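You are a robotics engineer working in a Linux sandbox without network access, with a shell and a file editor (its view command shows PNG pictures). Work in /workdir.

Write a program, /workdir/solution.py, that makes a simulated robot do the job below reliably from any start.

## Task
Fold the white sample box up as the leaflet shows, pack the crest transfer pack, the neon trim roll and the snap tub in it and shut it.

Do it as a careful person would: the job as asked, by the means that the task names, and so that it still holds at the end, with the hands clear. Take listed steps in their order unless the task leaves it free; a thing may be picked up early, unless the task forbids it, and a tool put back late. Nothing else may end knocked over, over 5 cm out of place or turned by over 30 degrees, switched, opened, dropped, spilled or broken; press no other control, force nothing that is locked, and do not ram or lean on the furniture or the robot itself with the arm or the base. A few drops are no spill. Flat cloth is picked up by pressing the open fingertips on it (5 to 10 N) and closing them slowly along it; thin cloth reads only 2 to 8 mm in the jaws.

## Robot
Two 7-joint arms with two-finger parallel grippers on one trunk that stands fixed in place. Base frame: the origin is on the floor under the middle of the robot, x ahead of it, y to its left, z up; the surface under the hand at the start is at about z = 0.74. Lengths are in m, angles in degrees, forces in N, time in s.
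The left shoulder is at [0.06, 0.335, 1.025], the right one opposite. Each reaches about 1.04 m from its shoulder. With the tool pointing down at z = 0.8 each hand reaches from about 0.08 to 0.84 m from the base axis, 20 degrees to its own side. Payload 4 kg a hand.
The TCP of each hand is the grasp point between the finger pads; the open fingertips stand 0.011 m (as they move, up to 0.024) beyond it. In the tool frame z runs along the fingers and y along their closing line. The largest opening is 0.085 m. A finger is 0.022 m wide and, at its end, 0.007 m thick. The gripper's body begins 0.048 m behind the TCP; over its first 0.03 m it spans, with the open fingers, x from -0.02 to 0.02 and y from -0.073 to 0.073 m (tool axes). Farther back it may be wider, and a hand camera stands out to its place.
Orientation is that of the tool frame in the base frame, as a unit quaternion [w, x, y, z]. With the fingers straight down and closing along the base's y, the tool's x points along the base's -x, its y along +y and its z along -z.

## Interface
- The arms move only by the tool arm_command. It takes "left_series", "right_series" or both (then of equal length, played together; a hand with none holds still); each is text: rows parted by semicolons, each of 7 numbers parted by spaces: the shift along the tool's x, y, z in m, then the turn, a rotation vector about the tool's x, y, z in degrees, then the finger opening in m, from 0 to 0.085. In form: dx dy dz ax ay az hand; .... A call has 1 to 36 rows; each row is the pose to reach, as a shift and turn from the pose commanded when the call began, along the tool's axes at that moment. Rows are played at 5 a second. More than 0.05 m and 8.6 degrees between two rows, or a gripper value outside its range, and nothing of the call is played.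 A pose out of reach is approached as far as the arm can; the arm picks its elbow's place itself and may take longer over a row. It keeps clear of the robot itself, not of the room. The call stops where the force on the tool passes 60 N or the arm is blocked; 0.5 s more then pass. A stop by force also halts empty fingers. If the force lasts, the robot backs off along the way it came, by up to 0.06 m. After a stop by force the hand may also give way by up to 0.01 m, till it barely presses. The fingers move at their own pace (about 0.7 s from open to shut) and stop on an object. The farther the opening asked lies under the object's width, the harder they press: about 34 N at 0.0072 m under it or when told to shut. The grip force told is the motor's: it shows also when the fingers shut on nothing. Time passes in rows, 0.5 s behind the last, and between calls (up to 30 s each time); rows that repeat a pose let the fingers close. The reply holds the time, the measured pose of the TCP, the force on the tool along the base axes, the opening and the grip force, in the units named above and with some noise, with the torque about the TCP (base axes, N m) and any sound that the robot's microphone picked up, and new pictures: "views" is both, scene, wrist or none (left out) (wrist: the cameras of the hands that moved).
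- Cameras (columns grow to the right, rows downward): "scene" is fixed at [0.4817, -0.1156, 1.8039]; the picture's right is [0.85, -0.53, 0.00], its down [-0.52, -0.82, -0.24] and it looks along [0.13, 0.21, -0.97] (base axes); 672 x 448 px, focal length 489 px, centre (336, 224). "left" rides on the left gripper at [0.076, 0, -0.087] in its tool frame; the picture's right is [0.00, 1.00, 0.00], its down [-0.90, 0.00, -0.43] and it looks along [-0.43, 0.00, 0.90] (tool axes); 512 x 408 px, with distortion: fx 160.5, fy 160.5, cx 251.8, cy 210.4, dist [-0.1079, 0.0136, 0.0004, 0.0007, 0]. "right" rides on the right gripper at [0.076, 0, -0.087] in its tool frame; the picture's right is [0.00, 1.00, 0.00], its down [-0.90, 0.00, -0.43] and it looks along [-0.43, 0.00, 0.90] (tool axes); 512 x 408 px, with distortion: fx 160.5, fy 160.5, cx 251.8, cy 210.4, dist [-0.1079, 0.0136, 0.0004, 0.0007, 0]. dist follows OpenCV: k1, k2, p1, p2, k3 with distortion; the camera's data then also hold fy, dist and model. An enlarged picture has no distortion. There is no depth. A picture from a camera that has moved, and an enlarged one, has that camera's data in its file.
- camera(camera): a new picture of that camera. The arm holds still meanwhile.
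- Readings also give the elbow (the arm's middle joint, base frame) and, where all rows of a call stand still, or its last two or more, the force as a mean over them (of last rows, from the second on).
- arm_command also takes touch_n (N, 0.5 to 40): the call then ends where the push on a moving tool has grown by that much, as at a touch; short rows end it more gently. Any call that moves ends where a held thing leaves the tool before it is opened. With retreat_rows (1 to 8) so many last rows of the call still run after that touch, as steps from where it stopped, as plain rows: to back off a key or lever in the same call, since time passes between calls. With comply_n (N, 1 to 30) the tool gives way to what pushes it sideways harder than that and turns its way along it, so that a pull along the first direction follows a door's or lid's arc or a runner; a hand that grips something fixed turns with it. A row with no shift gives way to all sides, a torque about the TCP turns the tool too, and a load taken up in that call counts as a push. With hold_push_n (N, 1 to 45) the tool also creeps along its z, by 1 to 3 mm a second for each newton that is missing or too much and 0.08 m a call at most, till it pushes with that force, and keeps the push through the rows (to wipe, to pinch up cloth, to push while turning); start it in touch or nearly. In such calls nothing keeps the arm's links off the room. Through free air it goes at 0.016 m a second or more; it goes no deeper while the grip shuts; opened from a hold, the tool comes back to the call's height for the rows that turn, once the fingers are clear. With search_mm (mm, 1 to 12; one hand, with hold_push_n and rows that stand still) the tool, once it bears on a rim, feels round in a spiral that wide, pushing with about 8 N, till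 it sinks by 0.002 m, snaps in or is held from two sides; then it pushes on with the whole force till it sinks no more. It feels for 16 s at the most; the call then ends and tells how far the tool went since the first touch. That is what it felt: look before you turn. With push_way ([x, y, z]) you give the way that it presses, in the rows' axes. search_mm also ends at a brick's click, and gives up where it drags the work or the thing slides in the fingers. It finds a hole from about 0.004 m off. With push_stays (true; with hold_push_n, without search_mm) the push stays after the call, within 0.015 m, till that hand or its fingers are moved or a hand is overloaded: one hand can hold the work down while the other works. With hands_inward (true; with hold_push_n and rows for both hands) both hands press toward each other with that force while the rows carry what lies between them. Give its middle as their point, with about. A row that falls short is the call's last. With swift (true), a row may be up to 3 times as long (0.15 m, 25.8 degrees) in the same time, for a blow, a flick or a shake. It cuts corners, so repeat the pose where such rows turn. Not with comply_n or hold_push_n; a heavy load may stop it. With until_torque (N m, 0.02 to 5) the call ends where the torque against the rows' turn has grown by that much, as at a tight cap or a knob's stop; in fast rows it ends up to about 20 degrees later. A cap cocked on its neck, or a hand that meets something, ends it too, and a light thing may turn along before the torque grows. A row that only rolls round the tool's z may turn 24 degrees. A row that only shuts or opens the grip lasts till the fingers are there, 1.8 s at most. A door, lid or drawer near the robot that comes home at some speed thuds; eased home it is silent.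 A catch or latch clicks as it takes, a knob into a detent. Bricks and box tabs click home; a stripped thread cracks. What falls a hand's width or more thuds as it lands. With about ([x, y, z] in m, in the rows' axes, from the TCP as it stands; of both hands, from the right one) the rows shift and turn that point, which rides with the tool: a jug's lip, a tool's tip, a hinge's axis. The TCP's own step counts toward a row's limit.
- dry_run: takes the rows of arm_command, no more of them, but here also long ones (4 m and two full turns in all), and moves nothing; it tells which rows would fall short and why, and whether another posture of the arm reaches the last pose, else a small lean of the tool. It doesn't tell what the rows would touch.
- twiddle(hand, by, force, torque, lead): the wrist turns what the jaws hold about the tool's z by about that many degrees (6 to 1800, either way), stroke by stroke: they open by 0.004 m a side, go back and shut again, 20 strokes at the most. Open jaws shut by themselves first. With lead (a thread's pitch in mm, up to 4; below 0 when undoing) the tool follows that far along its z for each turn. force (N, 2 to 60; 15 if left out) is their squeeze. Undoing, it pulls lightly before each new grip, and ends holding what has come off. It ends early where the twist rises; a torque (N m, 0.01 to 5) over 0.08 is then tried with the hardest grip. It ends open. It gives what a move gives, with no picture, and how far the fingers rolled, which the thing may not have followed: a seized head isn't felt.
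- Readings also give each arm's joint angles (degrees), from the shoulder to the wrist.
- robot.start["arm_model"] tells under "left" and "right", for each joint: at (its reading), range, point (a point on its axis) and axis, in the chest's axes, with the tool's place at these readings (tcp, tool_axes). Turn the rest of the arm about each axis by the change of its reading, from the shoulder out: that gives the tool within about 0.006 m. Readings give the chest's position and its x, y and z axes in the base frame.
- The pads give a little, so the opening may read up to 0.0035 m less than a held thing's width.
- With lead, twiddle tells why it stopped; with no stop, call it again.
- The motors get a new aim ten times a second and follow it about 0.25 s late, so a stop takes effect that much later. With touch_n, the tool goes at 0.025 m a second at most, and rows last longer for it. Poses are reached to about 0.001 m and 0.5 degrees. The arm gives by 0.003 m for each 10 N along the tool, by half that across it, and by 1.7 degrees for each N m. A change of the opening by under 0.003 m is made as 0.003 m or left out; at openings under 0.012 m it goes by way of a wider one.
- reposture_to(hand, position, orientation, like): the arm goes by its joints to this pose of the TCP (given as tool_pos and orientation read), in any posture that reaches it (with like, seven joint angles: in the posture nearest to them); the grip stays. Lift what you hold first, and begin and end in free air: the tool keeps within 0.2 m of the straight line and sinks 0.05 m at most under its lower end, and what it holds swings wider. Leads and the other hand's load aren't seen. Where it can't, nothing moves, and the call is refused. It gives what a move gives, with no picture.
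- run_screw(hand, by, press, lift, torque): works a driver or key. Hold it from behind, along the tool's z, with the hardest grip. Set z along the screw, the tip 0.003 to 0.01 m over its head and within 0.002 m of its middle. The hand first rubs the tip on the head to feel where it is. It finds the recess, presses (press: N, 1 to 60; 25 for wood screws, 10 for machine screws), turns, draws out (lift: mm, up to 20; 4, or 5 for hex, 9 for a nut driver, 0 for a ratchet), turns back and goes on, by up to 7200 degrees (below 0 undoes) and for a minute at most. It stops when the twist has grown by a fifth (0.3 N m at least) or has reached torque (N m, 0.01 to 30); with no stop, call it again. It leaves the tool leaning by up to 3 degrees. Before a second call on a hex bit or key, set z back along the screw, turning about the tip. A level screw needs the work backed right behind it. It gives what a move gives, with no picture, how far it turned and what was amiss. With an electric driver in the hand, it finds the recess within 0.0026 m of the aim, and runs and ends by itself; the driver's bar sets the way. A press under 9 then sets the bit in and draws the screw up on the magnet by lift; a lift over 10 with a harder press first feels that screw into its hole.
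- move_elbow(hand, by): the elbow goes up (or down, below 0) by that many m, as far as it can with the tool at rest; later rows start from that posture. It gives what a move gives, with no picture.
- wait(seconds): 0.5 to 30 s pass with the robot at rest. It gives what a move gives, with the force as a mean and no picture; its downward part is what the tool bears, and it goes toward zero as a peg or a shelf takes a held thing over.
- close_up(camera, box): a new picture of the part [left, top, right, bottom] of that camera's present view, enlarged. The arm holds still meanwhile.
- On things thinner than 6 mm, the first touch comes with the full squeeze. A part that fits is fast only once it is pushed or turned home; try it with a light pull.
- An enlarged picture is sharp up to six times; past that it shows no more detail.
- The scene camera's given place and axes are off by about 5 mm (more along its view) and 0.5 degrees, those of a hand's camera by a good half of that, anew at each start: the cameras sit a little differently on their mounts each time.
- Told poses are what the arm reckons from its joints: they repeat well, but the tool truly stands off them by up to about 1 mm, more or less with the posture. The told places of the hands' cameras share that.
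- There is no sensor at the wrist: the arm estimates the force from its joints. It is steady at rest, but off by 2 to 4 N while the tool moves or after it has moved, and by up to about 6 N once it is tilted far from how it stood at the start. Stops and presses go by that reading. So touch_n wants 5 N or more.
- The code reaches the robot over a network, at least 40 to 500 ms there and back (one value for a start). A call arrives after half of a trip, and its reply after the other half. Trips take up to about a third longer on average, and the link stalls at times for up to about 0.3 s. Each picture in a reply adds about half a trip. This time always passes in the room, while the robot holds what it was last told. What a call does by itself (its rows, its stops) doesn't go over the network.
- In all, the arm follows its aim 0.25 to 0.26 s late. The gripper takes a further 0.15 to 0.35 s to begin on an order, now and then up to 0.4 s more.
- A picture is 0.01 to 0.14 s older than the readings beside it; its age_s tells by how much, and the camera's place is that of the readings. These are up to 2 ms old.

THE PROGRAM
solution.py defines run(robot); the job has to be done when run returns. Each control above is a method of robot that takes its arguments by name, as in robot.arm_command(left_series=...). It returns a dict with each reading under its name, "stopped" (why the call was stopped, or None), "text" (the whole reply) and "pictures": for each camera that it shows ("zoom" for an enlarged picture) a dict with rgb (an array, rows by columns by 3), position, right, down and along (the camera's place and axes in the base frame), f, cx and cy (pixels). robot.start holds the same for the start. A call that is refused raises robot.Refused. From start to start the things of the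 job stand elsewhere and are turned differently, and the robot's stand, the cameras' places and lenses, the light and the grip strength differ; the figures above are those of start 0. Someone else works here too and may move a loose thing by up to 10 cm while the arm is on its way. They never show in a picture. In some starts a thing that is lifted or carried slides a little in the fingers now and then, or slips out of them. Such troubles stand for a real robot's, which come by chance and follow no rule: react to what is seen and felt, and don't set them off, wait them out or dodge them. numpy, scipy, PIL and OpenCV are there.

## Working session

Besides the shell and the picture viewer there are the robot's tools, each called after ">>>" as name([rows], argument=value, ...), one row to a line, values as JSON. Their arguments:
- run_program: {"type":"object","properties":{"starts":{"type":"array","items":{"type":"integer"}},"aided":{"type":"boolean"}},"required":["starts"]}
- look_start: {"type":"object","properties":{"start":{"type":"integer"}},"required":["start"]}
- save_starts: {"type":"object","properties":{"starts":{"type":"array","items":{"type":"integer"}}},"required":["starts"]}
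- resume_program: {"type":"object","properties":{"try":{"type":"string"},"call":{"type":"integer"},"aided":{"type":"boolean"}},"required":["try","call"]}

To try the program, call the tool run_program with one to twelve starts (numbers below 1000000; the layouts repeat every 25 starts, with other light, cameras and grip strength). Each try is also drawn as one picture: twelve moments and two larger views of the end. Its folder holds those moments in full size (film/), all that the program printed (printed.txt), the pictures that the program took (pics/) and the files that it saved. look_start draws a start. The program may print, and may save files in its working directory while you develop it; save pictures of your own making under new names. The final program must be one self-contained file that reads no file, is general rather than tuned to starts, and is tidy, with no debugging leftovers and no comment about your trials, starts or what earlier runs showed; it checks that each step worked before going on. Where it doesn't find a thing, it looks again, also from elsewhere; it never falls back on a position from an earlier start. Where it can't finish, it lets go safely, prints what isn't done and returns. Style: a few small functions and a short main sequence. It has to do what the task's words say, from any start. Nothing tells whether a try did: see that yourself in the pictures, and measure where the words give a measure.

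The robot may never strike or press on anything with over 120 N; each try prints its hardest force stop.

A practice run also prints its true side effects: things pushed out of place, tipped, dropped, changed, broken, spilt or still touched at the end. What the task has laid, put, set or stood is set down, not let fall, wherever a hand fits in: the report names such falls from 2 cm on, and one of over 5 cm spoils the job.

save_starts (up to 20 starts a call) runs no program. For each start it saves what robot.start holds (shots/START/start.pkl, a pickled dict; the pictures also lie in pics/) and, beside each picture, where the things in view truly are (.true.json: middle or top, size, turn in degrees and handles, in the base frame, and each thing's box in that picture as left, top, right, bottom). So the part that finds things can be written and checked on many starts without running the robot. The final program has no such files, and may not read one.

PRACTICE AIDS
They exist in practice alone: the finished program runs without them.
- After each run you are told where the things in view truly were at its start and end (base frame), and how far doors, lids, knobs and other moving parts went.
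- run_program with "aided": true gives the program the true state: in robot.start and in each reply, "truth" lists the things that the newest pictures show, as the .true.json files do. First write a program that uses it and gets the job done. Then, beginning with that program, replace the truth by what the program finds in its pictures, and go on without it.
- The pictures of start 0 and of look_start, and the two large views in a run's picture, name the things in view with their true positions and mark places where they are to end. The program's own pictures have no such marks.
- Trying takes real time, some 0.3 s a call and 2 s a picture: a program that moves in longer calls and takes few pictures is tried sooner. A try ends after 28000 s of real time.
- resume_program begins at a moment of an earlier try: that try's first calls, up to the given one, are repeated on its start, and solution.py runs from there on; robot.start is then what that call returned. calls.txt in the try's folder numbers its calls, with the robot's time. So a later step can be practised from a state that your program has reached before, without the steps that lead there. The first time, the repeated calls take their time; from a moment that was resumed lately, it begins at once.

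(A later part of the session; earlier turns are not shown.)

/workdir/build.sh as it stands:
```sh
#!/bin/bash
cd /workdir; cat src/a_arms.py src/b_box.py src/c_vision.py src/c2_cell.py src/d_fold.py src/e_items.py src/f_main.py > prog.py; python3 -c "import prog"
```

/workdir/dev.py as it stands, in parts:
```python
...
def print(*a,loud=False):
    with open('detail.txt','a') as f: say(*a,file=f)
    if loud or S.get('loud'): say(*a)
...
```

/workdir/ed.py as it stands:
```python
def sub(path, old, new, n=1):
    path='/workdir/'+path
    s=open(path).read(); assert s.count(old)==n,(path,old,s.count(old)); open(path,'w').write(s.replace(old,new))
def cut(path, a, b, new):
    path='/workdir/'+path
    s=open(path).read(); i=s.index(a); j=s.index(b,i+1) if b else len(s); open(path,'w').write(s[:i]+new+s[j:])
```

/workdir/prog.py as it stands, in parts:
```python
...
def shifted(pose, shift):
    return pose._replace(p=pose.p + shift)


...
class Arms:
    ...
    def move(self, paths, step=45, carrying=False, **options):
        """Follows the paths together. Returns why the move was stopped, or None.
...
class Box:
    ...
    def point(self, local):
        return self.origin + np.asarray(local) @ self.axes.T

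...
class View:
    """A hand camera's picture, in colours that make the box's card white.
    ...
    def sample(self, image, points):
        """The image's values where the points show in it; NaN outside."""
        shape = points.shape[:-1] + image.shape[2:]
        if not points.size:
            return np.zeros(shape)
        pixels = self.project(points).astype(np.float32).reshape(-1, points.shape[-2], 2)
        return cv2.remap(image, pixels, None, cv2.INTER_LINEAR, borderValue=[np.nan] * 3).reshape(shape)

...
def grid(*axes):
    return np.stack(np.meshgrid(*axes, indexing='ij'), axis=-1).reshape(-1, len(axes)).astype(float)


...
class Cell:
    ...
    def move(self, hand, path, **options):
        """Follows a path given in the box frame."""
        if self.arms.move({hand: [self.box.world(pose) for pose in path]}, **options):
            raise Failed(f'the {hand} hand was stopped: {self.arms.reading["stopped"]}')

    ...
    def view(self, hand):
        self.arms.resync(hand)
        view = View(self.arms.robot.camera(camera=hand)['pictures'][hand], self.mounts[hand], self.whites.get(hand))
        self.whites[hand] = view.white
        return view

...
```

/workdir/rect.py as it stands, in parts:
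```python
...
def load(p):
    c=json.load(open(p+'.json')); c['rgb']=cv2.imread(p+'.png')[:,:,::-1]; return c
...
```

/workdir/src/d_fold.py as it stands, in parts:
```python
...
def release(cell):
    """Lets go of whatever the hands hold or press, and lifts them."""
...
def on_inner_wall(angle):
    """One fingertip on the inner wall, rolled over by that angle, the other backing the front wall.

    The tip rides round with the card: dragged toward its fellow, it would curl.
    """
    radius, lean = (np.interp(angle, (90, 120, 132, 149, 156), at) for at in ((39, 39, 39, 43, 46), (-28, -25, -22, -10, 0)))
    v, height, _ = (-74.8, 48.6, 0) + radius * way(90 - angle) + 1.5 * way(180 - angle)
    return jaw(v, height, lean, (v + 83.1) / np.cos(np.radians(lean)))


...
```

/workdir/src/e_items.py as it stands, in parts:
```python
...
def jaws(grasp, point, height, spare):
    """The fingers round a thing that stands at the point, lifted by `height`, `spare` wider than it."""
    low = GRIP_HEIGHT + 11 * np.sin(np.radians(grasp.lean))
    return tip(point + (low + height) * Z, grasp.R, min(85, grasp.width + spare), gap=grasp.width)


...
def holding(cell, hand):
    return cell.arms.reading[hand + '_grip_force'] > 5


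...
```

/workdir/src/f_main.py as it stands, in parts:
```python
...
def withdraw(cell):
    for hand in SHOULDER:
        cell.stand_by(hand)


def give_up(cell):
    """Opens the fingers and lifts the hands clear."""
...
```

```bash
cd /workdir && cat src/e_items.py src/f_main.py
```

```text
# ---------------------------------------------------------------- the three things

Grasp = namedtuple('Grasp', 'hand R lean width spare')
GRIP_HEIGHT = 7
OVER_THINGS, OVER_WALLS = 36, 63
ROUND_THE_LID = [(155, 340, 0), (152, 95, 0), (118, 55, 0)]


def nearer_hand(point):
    return 'left' if point[1] > 0 else 'right'


def lean_back(facing, lean):
    return turn(way(facing + 90), -lean) @ upright(facing)


def survey(cell, hand, x, y):
    """Looks over one side of the table and notes the things seen there."""
    cell.travel(hand, tip((x, np.sign(SHOULDER[hand][1]) * y, TABLE + 240), lean_back(0, 25)))
    view = cell.view(hand)
    for thing in THINGS:
        place = thing not in cell.packed and find_thing(view, thing)
        if place:
            cell.places[thing] = place
    return view


def search(cell, thing):
    """Looks for a thing from several places, first on the side where it was."""
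    last = cell.places.pop(thing, None)
    first = nearer_hand(last.p) if last else 'left'
    for hand in sorted(SHOULDER, key=lambda h: h != first):
        for x, y in ((600, 300), (680, 420), (540, 130), (700, 150)):
            survey(cell, hand, x, y)
            if thing in cell.places:
                return cell.stand_by(hand)
        cell.stand_by(hand)
    raise Failed(f'the {thing.name} is not to be seen')


def finger_room(cell, thing, grasp):
    """How far the open fingers keep from the other things and from the walls of the box."""
    across = np.outer((-1, 1), grasp.width / 2 + np.linspace(0, grasp.spare / 2 + 12, 7)).ravel()
    points = cell.places[thing].p + grid((-11, 0, 11), across, [0]) @ grasp.R.T
    u, v, _ = abs(cell.box.local(points)).T
    gaps = [outside(other, at.yaw, points - at.p) for other, at in cell.places.items() if other != thing]
    return np.min([abs(np.maximum(u - 87, v - 78)) - 3, *gaps])


def plan_grasp(cell, thing):
    """Where the fingers have room: across the narrow side and upright if the arm reaches, else leaning back."""
    place = cell.places[thing]
    hand = nearer_hand(place.p)
    out = outward(hand, place.p)
    ways = [(place.yaw, thing.width), (place.yaw + 90, thing.length)]
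    if thing.width == thing.length:
        ways = [(heading(out) + angle, thing.width) for angle in sorted(range(-75, 90, 15), key=abs)]
    grasps = []
    for facing, width in ways:
        facing = heading(out) + wrap(facing - heading(out), 180)
        leans = [a for a in range(0, 36, 5) if np.linalg.norm(out - WRIST * way(a)[1] * way(facing)) < REACH]
        grasps += [Grasp(hand, lean_back(facing, a), a, width, spare) for a in leans[:1] for spare in (28, 12)]
    if not grasps:
        raise Failed(f'the {thing.name} is out of reach')
    return max(grasps, key=lambda grasp: min(finger_room(cell, thing, grasp), 8))


def jaws(grasp, point, height, spare):
    """The fingers round a thing that stands at the point, lifted by `height`, `spare` wider than it."""
    low = GRIP_HEIGHT + 11 * np.sin(np.radians(grasp.lean))
    return tip(point + (low + height) * Z, grasp.R, min(85, grasp.width + spare), gap=grasp.width)


def close_in(cell, thing):
    """Brings a hand over a thing and looks again, until the thing is where the hand expects it."""
    for _ in range(6):
        if thing not in cell.places:
            search(cell, thing)
        place = cell.places[thing]
        grasp = plan_grasp(cell, thing)
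        hover = jaws(grasp, place.p, 52, 28)
        if np.linalg.norm(hover.p - cell.arms.aim[grasp.hand].p) < 60:
            cell.arms.move({grasp.hand: [hover] * 3})
        else:
            for other in set(SHOULDER) - {grasp.hand}:
                if np.linalg.norm(hover.p - cell.arms.aim[other].p) < 200:
                    cell.stand_by(other)
            cell.travel(grasp.hand, hover)
        seen = find_thing(cell.view(grasp.hand), thing)
        if seen is None:
            search(cell, thing)
            continue
        cell.places[thing] = seen
        if np.linalg.norm(seen.p - place.p) < 3 and abs(wrap(seen.yaw - place.yaw, 180)) < 3:
            return grasp
    raise Failed(f'the {thing.name} does not keep still')


def holding(cell, hand):
    return cell.arms.reading[hand + '_grip_force'] > 5


def pick(cell, thing):
    """Takes hold of a thing. Returns the grasp, or None with the hand open above the place."""
    grasp = close_in(cell, thing)
    hand, point = grasp.hand, cell.places[thing].p
    descent = [jaws(grasp, point, height, grasp.spare) for height in (52, 52, 52, 0)]
    if finger_room(cell, thing, grasp) > 0 and not cell.arms.move({hand: descent}, touch_n=8):
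        cell.arms.move({hand: [jaws(grasp, point, 0, -4)] * 6})
        if holding(cell, hand):
            return grasp
    let_go(cell, hand, grasp.width + grasp.spare)
    return None


def let_go(cell, hand, opening):
    here = cell.arms.aim[hand]._replace(w=min(85, opening))
    cell.arms.move({hand: [here] * 5 + [shifted(here, 60 * Z)]}, step=20)


def deliver(cell, thing, grasp, route, R, height):
    """Carries the held thing along the route at that height and sets it down at its end."""
    hand, start, end = grasp.hand, cell.places[thing].p, route[-1]
    turned = grasp._replace(R=R)
    path = [jaws(grasp, start, height, -4)]
    path += [jaws(turned, point, height + TABLE - point[2], -4) for point in route]
    path += [jaws(turned, end, 14, -4)]
    lost = cell.arms.move({hand: path}, step=30, carrying=True) or not holding(cell, hand)
    if not lost:
        cell.arms.move({hand: [jaws(turned, end, -1, -4)]}, step=3, carrying=True, touch_n=6)
    let_go(cell, hand, grasp.width + 7)
    cell.places[thing] = Place(cell.arms.aim[hand].p * (1, 1, 0) + TABLE * Z, heading(cell.arms.aim[hand].R[:, 0]))
    return not lost


def in_box(box, place):
    return np.all(abs(box.local(place.p)) < 66)


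def in_the_way(box, thing, point):
    """Whether a thing stands where the blank will lie or the hands will work."""
    u, v, _ = box.local(point)
    radius = thing.width / 2 if thing.width == thing.length else np.hypot(thing.width, thing.length) / 2
    return any(abs(u) < half + radius and low - radius < v < high + radius
               for half, low, high in ((185, -150, 290), (95, -235, 375), (25, -275, 0)))


def parking_place(cell, thing, boxes):
    """The nearest free place within easy reach."""
    here = cell.places[thing].p
    others = [place.p for other, place in cell.places.items() if other != thing]
    spots = [np.array([x, y, TABLE]) for x in np.arange(cell.table_edge + 80, 740, 15) for y in range(-470, 471, 15)]
    spots = [p for p in spots if np.linalg.norm(outward(nearer_hand(here), p)) < REACH - 25
             and not any(in_the_way(box, thing, p) for box in boxes)
             and all(np.linalg.norm(p - other) > 105 for other in others)]
    if not spots:
        raise Failed(f'there is no room to put the {thing.name} aside')
    return min(spots, key=lambda p: np.linalg.norm(p - here))


def park(cell, thing, grasp, boxes):
    height = OVER_WALLS if in_box(cell.box, cell.places[thing]) else OVER_THINGS
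    deliver(cell, thing, grasp, [parking_place(cell, thing, boxes)], grasp.R, height)


def clear_space(cell, goal):
    """Puts aside whatever stands where the box is to be folded."""
    for thing in THINGS:
        for _ in range(4):
            if thing not in cell.places:
                search(cell, thing)
            if not in_the_way(goal, thing, cell.places[thing].p):
                break
            grasp = pick(cell, thing)
            if grasp:
                park(cell, thing, grasp, [cell.box, goal])
                cell.stand_by(close_in(cell, thing).hand)
        else:
            raise Failed(f'the {thing.name} could not be put aside')


def is_packed(box, thing, place):
    u, v, _ = box.local(place.p)
    return np.hypot(u - thing.spot[0], v - thing.spot[1]) < 12


def pack(cell, thing):
    box = cell.box
    for _ in range(6):
        grasp = pick(cell, thing)
        if grasp and (grasp.lean or grasp.width != thing.width):
            park(cell, thing, grasp, [box])
        elif grasp:
            v = box.local(cell.places[thing].p)[1]
            route = [point for point in ROUND_THE_LID if point[1] < v] + [(*thing.spot, 3)]
            R = box.world(tip(Z, upright(-90))).R
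            arrived = deliver(cell, thing, grasp, box.point(route), R, OVER_WALLS)
            seen = find_thing(cell.view(grasp.hand), thing, 3)
            cell.stand_by(grasp.hand)
            if arrived and seen and is_packed(box, thing, seen):
                cell.places[thing] = seen
                return cell.packed.append(thing)
            cell.inspect(box.front_hand, -10, height=170)
            cell.stand_by(box.front_hand)
            search(cell, thing)
    if not in_box(box, cell.places[thing]):
        raise Failed(f'the {thing.name} could not be packed')


# ---------------------------------------------------------------- the whole job

def survey_table(cell):
    for hand, shoulder in SHOULDER.items():
        cell.arms.reposture(hand, Pose(np.array([500, 0.9 * shoulder[1], TABLE + 260]), upright(), 85))
    for x, y in ((600, 240), (540, 150), (680, 150)):
        views = [survey(cell, hand, x, y) for hand in SHOULDER]
        cell.box, cell.table_edge = find_blank(views), find_table_edge(views)
        if cell.box:
            return withdraw(cell)
    raise Failed('the flat box is not to be seen')


def calibrate(cell, hand, v):
    """Looks at the blank with the hand turned three ways, to learn how its camera sits."""
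    for _ in range(3):
        point = cell.box.point((0, v, 150))
        point[0] = min(point[0], 620)
        views, origins = [], []
        for facing in (-90, 0, 90):
            cell.arms.move({hand: [tip(point, upright(facing))] * 4})
            views.append(cell.view(hand))
            observe_box(cell.box, views[-1], [])
            origins.append(cell.box.origin)
        if np.ptp(origins, axis=0).max() < 15 and fit_box(cell.box, views, PANELS, mount_too=True) > 150:
            cell.mounts[hand] = views[0].mount
            return cell.stand_by(hand)
    raise Failed(f'the {hand} camera does not show the flat box clearly')


def calibrate_cameras(cell):
    calibrate(cell, cell.box.front_hand, -40)
    calibrate(cell, cell.box.lid_hand, 130)


def folding_place(cell):
    """Square to the table's edge, the near side overhanging, where the fewest things are in the way."""
    sign = cell.box.sign
    boxes = [Box((cell.table_edge + 95, -sign * y), 0, sign) for y in (55, 65, 45, 75, 35, 80, 30)]
    return min(boxes, key=lambda box: sum(in_the_way(box, thing, at.p) for thing, at in cell.places.items()))


def drag_blank(cell, goal):
    """The hands press on two corners of the blank and pull it along; it lags, so they go a little too far."""
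    box = cell.box

    def finger(hand, share, height):
        spot, depth = ((78, -80, 3), 10) if hand == box.front_hand else ((74, 275, 3), 6)
        out = outward(hand, box.point(spot))
        lean = np.degrees(np.arcsin(np.clip((np.linalg.norm(out) - REACH) / WRIST, 0.35, 0.6)))
        at = Box(box.origin + share * (goal.origin - box.origin), box.yaw * (1 - share), box.sign)
        pose = tip(at.point(spot) + height * Z, lean_back(heading(out), lean), spot=(-11, 0, 0))
        return pose if height else pressed(hand, pose, depth)

    def follow(stages, step=45):
        cell.arms.move({hand: [finger(hand, *stage) for stage in stages] for hand in SHOULDER}, step)
    for hand in SHOULDER:
        cell.travel(hand, finger(hand, 0, 107))
    follow([(0, 9)])
    follow([(0, 0)] * 2, step=6)
    follow([(share, 0) for share in np.linspace(0, 1.25, 7)[1:]], step=15)
    follow([(1.25, 7), (1.25, 107)])
    box.origin, box.yaw = goal.origin, goal.yaw


def place_blank(cell):
    goal = folding_place(cell)
    clear_space(cell, goal)
    for _ in range(8):
        cell.inspect(cell.box.front_hand, -60)
        du, dv, _ = cell.box.origin - goal.origin
        if abs(du) < 6 and abs(dv) < 10 and abs(cell.box.yaw) < 2.5:
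            return cell.stand_by(cell.box.front_hand)
        drag_blank(cell, goal)
    raise Failed('the blank could not be brought within reach')


def pack_all(cell):
    withdraw(cell)
    for thing in THINGS:
        pack(cell, thing)


def lid_is_shut(cell):
    """Seen from behind, a lid that stands ajar hides more of the table than the front wall does."""
    box = cell.box
    above = cell.look_down(box.front_hand, -80, 170)
    cell.stand_by(box.front_hand)
    cell.move(box.lid_hand, [tip((-55, 240, 110), upright(0, 25))] * 4)
    return abs(front_outline(box, above) - front_outline(box, cell.view(box.lid_hand))) < 15


def shut_lid(cell):
    box = cell.box
    crease_lid(cell)
    for _ in range(3):
        tuck_flap(cell)
        cell.arms.wait(5)
        if lid_is_shut(cell):
            return
        cell.stand_by(box.lid_hand)
        box.angles.update({'back wall': 52, 'lid': 52})
        cell.inspect(box.front_hand, -30, height=170)
        hold_tray(cell)
    raise Failed('the lid does not stay shut')


def withdraw(cell):
    for hand in SHOULDER:
        cell.stand_by(hand)


def give_up(cell):
    """Opens the fingers and lifts the hands clear."""
    for hand in SHOULDER:
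        here = cell.arms.measured(hand)
        cell.arms.aim[hand] = here._replace(w=cell.arms.aim[hand].w)
        let_go(cell, hand, here.w + 12 * holding(cell, hand))
    if cell.box:
        withdraw(cell)


STEPS = {survey_table: 'find the box',
         calibrate_cameras: 'measure the cameras',
         place_blank: 'bring the blank within reach',
         fold_sides: 'fold the sides up',
         fold_ears: 'turn the ears in',
         lock_front_wall: 'roll the front wall over and lock it',
         fold_lid_edges: 'fold the wings and the flap',
         raise_lid: 'raise the lid',
         pack_all: 'pack the three things',
         shut_lid: 'shut the lid',
         withdraw: 'take the hands away'}


def run(robot):
    cell = Cell(robot)
    for index, step in enumerate(STEPS):
        try:
            step(cell)
        except (Failed, robot.Refused) as trouble:
            print(f"Stopped: {trouble}. Not done: {'; '.join(list(STEPS.values())[index:])}.")
            with suppress(Failed, robot.Refused):
                give_up(cell)
            return
    print('The box is folded, packed and shut.')
```

```bash
cd /workdir && ls && ls -d tries/07* runs/07* 2>/dev/null | head -40; cat summ.py; cat sol_dev.py; cat dev.py
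```

```text
__pycache__
build.sh
callno.py
dev.py
e1.py
ed.py
exp_drag.py
exp_drop.py
exp_roll.py
exp_wall.py
good_070.py
kin.py
lib.py
montage.py
off.py
ov.py
pics
prog.py
rect.py
runs
sheet.py
shots
sol_dev.py
sol_peek.py
solution.py
src
src_ctx5
start0
steps.py
summ.py
t1.py
view
vt_ear.py
vt_log.py
vt_start.py
vt_thing.py
runs/070_start0
runs/070_start11
runs/070_start12
runs/070_start19
runs/070_start5
runs/070_start6
runs/070_start7
runs/070_start9
runs/071_start5
runs/072_start5
runs/073_start5
runs/074_start26
runs/074_start27
runs/074_start28
runs/074_start29
runs/074_start33
runs/074_start35
runs/074_start38
runs/074_start39
runs/074_start40
runs/074_start41
runs/074_start42
runs/074_start43
runs/075_start38
import sys,glob,re
for d in sorted(glob.glob('/workdir/runs/%s_*'%sys.argv[1])):
    L=open(d+'/detail.txt').read().split('\n')
    st=[(m.group(1),float(m.group(2))) for l in L if (m:=re.match(r'== (\w+) t=([\d.]+)',l))]
    print(d.split('/')[-1],' '.join('%s=%.0f'%(a[0].split('_')[-1],b[1]-a[1]) for a,b in zip(st,st[1:])))
    for l in L[next(i for i,l in enumerate(L+['place_blank']) if 'place_blank' in l):]:
        m=re.search(r'err (-?[\d.]+),(-?[\d.]+),(-?[\d.]+)',l)
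        m2=re.search(r'err \[\s*(-?[\d.]+)\s+(-?[\d.]+)\s*\]',l)
        m3=re.search(r'\*(\w+) (-?\d+)/(-?\d+)',l)
        if (m and max(abs(float(m.group(1))),abs(float(m.group(2))))>2.1) or (m2 and max(abs(float(m2.group(1))),abs(float(m2.group(2))))>5) or (m3 and (abs(int(m3.group(2))-int(m3.group(3)))>8 or int(m3.group(3))<20)) or 'stopped' in l and 'pack' not in l and 'deliver' not in l or 'thud' in l or 'reach' in l and 'close_in' not in l or 'FAILED' in l or 'left the tool' in l: print('   ',l.strip()[:130])
    t=''.join(l+'\n' for l in L); mid=t[t.find('== fold_sides'):t.find('== pack_all')]
    for l in mid.split('\n'):
        if 'TRUE MOVE' in l: print(l)
    print('    outlines',[l.split()[1] for l in L if 'outline' in l])
import sys; sys.path.insert(0,'/workdir')
from dev import *
def run(robot):
    patch(); trace(); run_steps(robot)
"""Aided harness: truth instead of vision, with logging."""
import sys,pickle,glob,traceback,numpy as np
import prog as P
from prog import *
np.set_printoptions(precision=1,suppress=True,linewidth=170)
LOG=[]; S={}
say=print
def print(*a,loud=False):
    with open('detail.txt','a') as f: say(*a,file=f)
    if loud or S.get('loud'): say(*a)
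def tdict(r): return {t['name'].replace('white sample box','').strip() or 'box':t for t in r.get('truth',[])}
def tangles(T,sign):
    m={'left':'near','right':'far'} if sign>0 else {'left':'far','right':'near'}
    A={}
    for k,t in T.items():
        if 'now' in t:
            w=k.replace('lid wing','wing').replace('lid flap','flap').split(); w[0]=m.get(w[0],w[0]); A[' '.join(w)]=t['now']
    return A
def short(A): return ' '.join('%s=%.0f'%(k if k in('lid','flap') else ''.join(x[0] for x in k.split()) + ('g' if 'wing' in k else ''),A[k]) for k in P.PANELS if k in A and abs(A[k])>.5)
def tbox(T):
    t=T['box']; c=1000*np.array(t['centre']); yaw=t['yaw']; sign=1 if abs(wrap(yaw))<90 else -1
    return c,wrap(yaw,180),sign
def patch():
    ob,ft,fb=P.observe_box,P.find_thing,P.find_blank
    def view(c,hand):
        c.arms.resync(hand)
        r=c.arms.robot.camera(camera=hand); T=tdict(r)
        if 'truth' in r: T={**tdict(c.arms.robot.camera(camera='scene')),**T}
        v=View(r['pictures'][hand],c.mounts[hand],c.whites.get(hand)); c.whites[hand]=v.white; v.T=T
        v.entry=dict(stage=S['stage'],hand=hand,time=c.arms.reading['time'],pic=r['pictures'][hand],T=T,names=None,mount=c.mounts[hand],white=v.white,prior=deepcopy(c.box))
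        LOG.append(v.entry)
        for th in THINGS:
            if th.name in T:
                p=1000*np.array(T[th.name]['centre']); q=S.get(th.name)
                if q is not None and np.linalg.norm(p-q)>4: print('   TRUE MOVE',th.name,q,'->',p,'tilt',T[th.name]['tilt'])
                S[th.name]=p
        return v
    def observe(box,v,names,*a,**k):
        v.entry.update(names=list(names),prior=deepcopy(box)); n=ob(box,v,names,*a,**k); v.entry['result']=deepcopy(box)
        o='   seen t=%.0f %s n=%s %.1f,%.1f,%.1f'%(v.entry['time'],v.entry['hand'][0],n,*box.origin[:2],box.yaw)
        if 'box' in v.T:
            c,yaw,sign=tbox(v.T); A=tangles(v.T,sign)
            o+=' err %.1f,%.1f,%.1f '%(*(box.origin-c)[:2],box.yaw-yaw)+' '.join('%s%s %.0f/%.0f'%('*'*(k in names),''.join(w[0] for w in k.split())+'g'*('wing' in k),box.angles[k],A[k]) for k in PANELS if k in A and (k in names or abs(box.angles[k]-A[k])>5 and 'ear' not in k))
        else: o+=' '+' '.join('%s=%.0f'%(k,box.angles[k]) for k in names)
        print(o); return n
    def thing(v,th,*a,**k):
        p=ft(v,th,*a,**k); t=v.T.get(th.name)
        if p is not None: print('   %s t=%.0f'%(th.name.split()[-1],v.entry['time']),p.p[:2],'%.0f'%p.yaw,*(('err',p.p[:2]-1000*np.array(t['centre'][:2]),'%.0f'%wrap(p.yaw-t['yaw']-90,180)*(th.width!=th.length)) if t else ()))
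        return p
    fo=P.front_outline
    def outline(box,v):
        r=fo(box,v); print('   outline',r,short(tangles(v.T,box.sign))); return r
    P.front_outline=outline
    Cell.view=view; P.observe_box=observe; P.find_thing=thing
def trace():
    play=Arms.play
    def logged(s,hands,rows,options):
        done,st=play(s,hands,rows,options)
        o=[]
        for h in SHOULDER:
            m=s.measured(h); e=m.p-s.aim[h].p; F=np.array(s.reading[h+'_contact_force'])
            if np.linalg.norm(e)>3 or np.linalg.norm(F)>7 or S.get('verbose'): o.append('%s e%s F%s w%.1f'%(h[0],e,F,m.w))
        heard=[l for l in s.reading['text'].split('\n') if l.startswith('heard') or 'out of reach' in l]
        fr=[f.name for f in traceback.extract_stack() if f.filename.endswith('prog.py') and f.name not in('move','play','travel')][-1:]
        open('trace.txt','a').write('t=%.1f %s %s %s %s\n'%(s.reading['time'],fr,' | '.join(o),st or '',heard or ''))
        if st or heard: print('   t=%.1f'%s.reading['time'],fr,(st or '')[:70],heard or '')
        return done,st
    Arms.play=logged
    rs=Arms.resync
    def resync(s,h):
        a=s.aim[h]; rs(s,h)
        if s.aim[h] is not a: print('   RESYNC t=%.0f'%s.reading['time'],h,s.aim[h].p-a.p,'%.1f'%angle_between(a,s.aim[h]))
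    Arms.resync=resync
def save(cell,name):
    r=cell.arms.robot; cell.arms.robot=None; rd=cell.arms.reading; cell.arms.reading={k:v for k,v in rd.items() if k!='pictures'}
    pickle.dump(cell,open('state_%s.pkl'%name,'wb')); cell.arms.robot=r; cell.arms.reading=rd
def run_steps(robot,src=None,first=None,last=None):
    names=[f.__name__ for f in P.STEPS]
    if src:
        cell=pickle.load(open(glob.glob('/workdir/runs/%s*/state_%s.pkl'%(src,first))[0],'rb')); cell.arms.robot=robot; cell.arms.reading=robot.start
    else: cell=Cell(robot)
    S['cell']=cell
    try:
        for f in list(P.STEPS)[names.index(first) if first else 0:names.index(last)+1 if last else None]:
            S['stage']=f.__name__; print('==',f.__name__,'t=%.1f'%cell.arms.reading['time']); save(cell,f.__name__)
            f(cell)
        print('DONE t=%.0f'%cell.arms.reading['time'],loud=True)
    except Exception as e: print('FAILED t=%.0f'%cell.arms.reading['time'],[f.name+':%d'%f.lineno for f in traceback.extract_tb(e.__traceback__)][1:],repr(e)[:200],loud=True)
    finally: pickle.dump(LOG,open('log.pkl','wb'))
    return cell
def peek(tag=''):
    c=S['cell']; T=tdict(c.arms.robot.camera(camera='scene'))
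    for h in S.get('peek',()): T.update(tdict(c.arms.robot.camera(camera=h)))
    o=['%s e%s F%s w%.1f'%(h[0],c.arms.measured(h).p-c.arms.aim[h].p,np.array(c.arms.reading[h+'_contact_force']),c.arms.measured(h).w) for h in S.get('show',SHOULDER)]
    print('     ',tag,short(tangles(T,c.box.sign)),tbox(T)[:2] if 'box' in T else '',*o,loud=True)
def stepwise(*callers):
    """play the paths of these functions pose by pose and print the truth"""
    move=Cell.move
    def slow(s,hand,path,**o):
        if traceback.extract_stack()[-2].name not in callers: return move(s,hand,path,**o)
        i=0
        while i<len(path):
            j=i+1
            while j<len(path) and path[j] is path[i]: j+=1
            move(s,hand,path[i:j],**o); S['show']=[hand]; peek(path[i].p[1:]); i=j
    Cell.move=slow
def after(*callers):
    """print the truth after each move of these functions"""
    move=Cell.move
    def told(s,hand,path,**o):
        move(s,hand,path,**o)
        if traceback.extract_stack()[-2].name in callers: S['show']=[hand]; peek(path[-1].p[1:])
    Cell.move=told
```

```bash
cd /workdir && ls runs/074_start43 && grep -n "grip" runs/074_start43/calls.txt | head -3; head -5 runs/074_start43/calls.txt | cut -c1-200; cat runs/075_start38/printed.txt | head -40; cat solution.py
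```

```text
calls.txt
detail.txt
film
film.png
log.pkl
pics
printed.txt
solution.py
state_calibrate_cameras.pkl
state_fold_ears.pkl
state_fold_lid_edges.pkl
state_fold_sides.pkl
state_lock_front_wall.pkl
state_pack_all.pkl
state_place_blank.pkl
state_raise_lid.pkl
state_shut_lid.pkl
state_survey_table.pkl
state_withdraw.pkl
trace.txt
1 9.3 s reposture_to
2 17.8 s reposture_to
3 19.9 s arm_command
4 20.0 s camera
5 20.2 s camera
start t=519.0 0.052 3.9 [0.751, -0.3209, 0.7671] [0.5, -0.8, 2.9] None ["right joints allow a turn about the tool's z of: [190.0, -190.0]"]
wait t=520.2 0.052 4.9 [0.751, -0.3209, 0.7671] [0.3, -0.8, 2.8] None []
wait t=521.4 0.052 4.6 [0.751, -0.3209, 0.7671] [0.4, -0.9, 2.8] None []
0.047 t=523.6 0.052 21.2 [0.751, -0.3209, 0.7672] [0.3, -0.8, 2.6] None ["right joints allow a turn about the tool's z of: [190.0, -190.0]"]
0.082 t=525.9 0.0824 0.1 [0.751, -0.3209, 0.7672] [0.3, -0.8, 2.6] None ["right joints allow a turn about the tool's z of: [190.0, -190.0]"]
0.047 t=529.0 0.052 21.0 [0.751, -0.321, 0.7673] [0.3, -0.6, 2.7] None ["right joints allow a turn about the tool's z of: [190.0, -190.0]"]
0.082 t=531.4 0.0824 0.1 [0.751, -0.321, 0.7673] [0.3, -0.7, 2.5] None ["right joints allow a turn about the tool's z of: [190.0, -190.0]"]
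0.044 t=533.9 0.052 21.8 [0.751, -0.321, 0.7673] [0.5, -0.8, 2.5] None ["right joints allow a turn about the tool's z of: [190.0, -190.0]"]
def run(robot):
    def show(tag,r): print(tag,'t=%.1f'%r['time'],r['right_gripper_width'],r['right_grip_force'],r['right_tool_pos'],r['right_contact_force'],r['stopped'],[l for l in r['text'].split('\n') if not l.startswith(('left_','right_','time','chest'))])
    show('start',robot.start)
    for k in range(2): show('wait',robot.wait(seconds=0.5))
    for w in (0.047,0.082,0.047,0.082,0.044):
        show(w,robot.arm_command(right_series='; '.join(['0 0 0 0 0 0 %f'%w]*6)))
```

```bash
cd /workdir && cat > vt_outline.py <<'EOF'
import sys,glob,pickle,numpy as np
sys.path.insert(0,'/workdir')
import prog as P, dev
from prog import *
def profile(box,view):
    along = np.arange(0, -250, -0.5)
    points = grid(range(-40, 71, 10), along, [51]).reshape(-1, len(along), 3)
    wood = np.nan_to_num(view.sample(view.wood, box.point(points))).mean(axis=0) > 0.3
    d=np.diff(np.r_[0,wood,0]); a=np.where(d>0)[0]; b=np.where(d<0)[0]
    return [(along[i],(j-i)/2) for i,j in zip(a,b)]
for d in sorted(glob.glob('runs/06[4-9]_*')+glob.glob('runs/07[0-4]_*')):
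    try: L=pickle.load(open(d+'/log.pkl','rb'))
    except Exception as e: continue
    E=[e for e in L if e['stage']=='shut_lid' and e['names'] is None]
    print(d,[ (e['hand'][0],profile(e['prior'],View(e['pic'],e['mount'],e['white']))[:3]) for e in E])
EOF
python3 vt_outline.py | sed 's/np.float64//g'
```

```text
runs/064_start8 []
runs/065_start8 [('r', [((-13.5), (42.5)), ((-89.5), (160.5))]), ('l', [])]
runs/066_start8 [('r', [((-9.5), (43.5)), ((-86.0), (164.0))]), ('l', [])]
runs/067_start8 [('r', [((-10.5), (42.5)), ((-88.0), (162.0))]), ('l', [])]
runs/068_start8 [('r', [((-11.0), (44.0)), ((-87.5), (162.5))]), ('l', []), ('r', [((-7.5), (5.5)), ((-30.0), (41.0)), ((-107.5), (142.5))]), ('l', []), ('r', [((-87.5), (162.5))]), ('l', [((-88.0), (162.0))])]
runs/069_start8 [('r', [((-10.0), (43.0)), ((-86.0), (164.0))]), ('l', []), ('r', [((-88.5), (161.5))]), ('l', [((-88.5), (161.5))])]
runs/070_start0 [('r', [((-86.5), (163.5))]), ('l', [((-86.0), (164.0))])]
runs/070_start11 [('r', [((-86.0), (164.0))]), ('l', [((-84.5), (165.5))])]
runs/070_start12 [('r', [((-86.0), (164.0))]), ('l', [((-86.5), (163.5))])]
runs/070_start19 [('l', [((-86.5), (163.5))]), ('r', [((-86.5), (163.5))])]
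runs/070_start5 [('r', [((-86.5), (163.5))]), ('l', [((-86.0), (164.0))])]
runs/070_start6 [('r', [((-87.0), (163.0))]), ('l', [((-85.0), (165.0))])]
runs/070_start7 [('r', [((-86.0), (164.0))]), ('l', [((-82.5), (167.5))])]
runs/070_start9 [('r', [((-87.0), (163.0))]), ('l', [((-87.0), (163.0))])]
runs/071_start5 []
runs/072_start5 []
runs/073_start5 []
runs/074_start26 [('r', [((-85.5), (164.5))]), ('l', [((-85.5), (164.5))])]
runs/074_start27 [('r', [((-88.5), (161.5))]), ('l', [((-87.0), (163.0))])]
runs/074_start28 [('r', [((-87.5), (162.5))]), ('l', [((-86.0), (164.0))])]
runs/074_start29 [('r', [((-87.0), (163.0))]), ('l', [((-84.0), (166.0))])]
runs/074_start33 [('r', [((-87.5), (162.5))]), ('l', [((-85.5), (164.5))])]
runs/074_start35 [('r', [((-86.0), (164.0))]), ('l', [((-84.5), (165.5))])]
runs/074_start38 []
runs/074_start39 [('r', [((-86.5), (163.5))]), ('l', [((-86.0), (164.0))])]
runs/074_start40 [('r', [((-87.5), (162.5))]), ('l', [((-85.0), (165.0))])]
runs/074_start41 [('r', [((-87.0), (163.0))]), ('l', [((-85.0), (165.0))])]
runs/074_start42 [('r', [((-86.5), (163.5))]), ('l', [((-84.0), (166.0))])]
runs/074_start43 [('r', [((-73.5), (1.5)), ((-86.0), (164.0))]), ('l', [((-84.0), (166.0))])]
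```

```bash
cd /workdir && cat ed.py && python3 - <<'EOF'
from ed import *
import re
p='src/e_items.py'
s=open(p).read()
print(s.count(', -4)'))
s=s.replace(', -4)',', -SQUEEZE)').replace('GRIP_HEIGHT = 7\n','GRIP_HEIGHT = 7\nSQUEEZE = 7      # how far the opening asked lies under a thing\'s width\n')
open(p,'w').write(s)
p='src/c_vision.py'
s=open(p).read()
old="""    wood = np.nan_to_num(view.sample(view.wood, box.point(points))).mean(axis=0) > 0.3
    return along[wood.argmax()] if wood.any() else np.nan
"""
new="""    wood = np.nan_to_num(view.sample(view.wood, box.point(points))).mean(axis=0) > 0.3
    table = np.convolve(wood, np.ones(30), 'valid') == 30
    return along[table.argmax()] if table.any() else np.nan
"""
assert old in s
open(p,'w').write(s.replace(old,new))
EOF
./build.sh; awk 'length>120 {print FILENAME": "FNR": "length}' src/*.py; python3 -m pyflakes prog.py 2>&1 | head
```

```text
def sub(path, old, new, n=1):
    path='/workdir/'+path
    s=open(path).read(); assert s.count(old)==n,(path,old,s.count(old)); open(path,'w').write(s.replace(old,new))
def cut(path, a, b, new):
    path='/workdir/'+path
    s=open(path).read(); i=s.index(a); j=s.index(b,i+1) if b else len(s); open(path,'w').write(s[:i]+new+s[j:])
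5
src/d_fold.py: 133: 125
python3.13: No module named pyflakes
```

```bash
cd /workdir && python3 - <<'EOF'
from ed import *
sub('src/d_fold.py',"""    radius, lean = (np.interp(angle, (90, 120, 132, 149, 156), at) for at in ((39, 39, 39, 43, 46), (-28, -25, -22, -10, 0)))
""","""    radius = np.interp(angle, (132, 149, 156), (39, 43, 46))
    lean = np.interp(angle, (90, 120, 132, 149, 156), (-28, -25, -22, -10, 0))
""")
sub('src/e_items.py',"""    lost = cell.arms.move({hand: path}, step=30, carrying=True) or not holding(cell, hand)
    if not lost:
        cell.arms.move({hand: [jaws(turned, end, -1, -SQUEEZE)]}, step=3, carrying=True, touch_n=6)
""","""    arrived = not cell.arms.move({hand: path}, step=30, carrying=True) and holding(cell, hand)
    if holding(cell, hand):
        above = cell.arms.aim[hand]
        down = shifted(above, (jaws(turned, end, -1, 0).p - above.p) * Z)
        cell.arms.move({hand: [down]}, step=3, carrying=True, touch_n=6)
""")
sub('src/e_items.py',"    return not lost\n","    return arrived\n")
cut('src/f_main.py','def give_up(cell):','STEPS = {','''def give_up(cell):
    release(cell)
    if cell.box:
        withdraw(cell)


''')
EOF
./build.sh; cp sol_dev.py solution.py
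```

```text
(no output)
```

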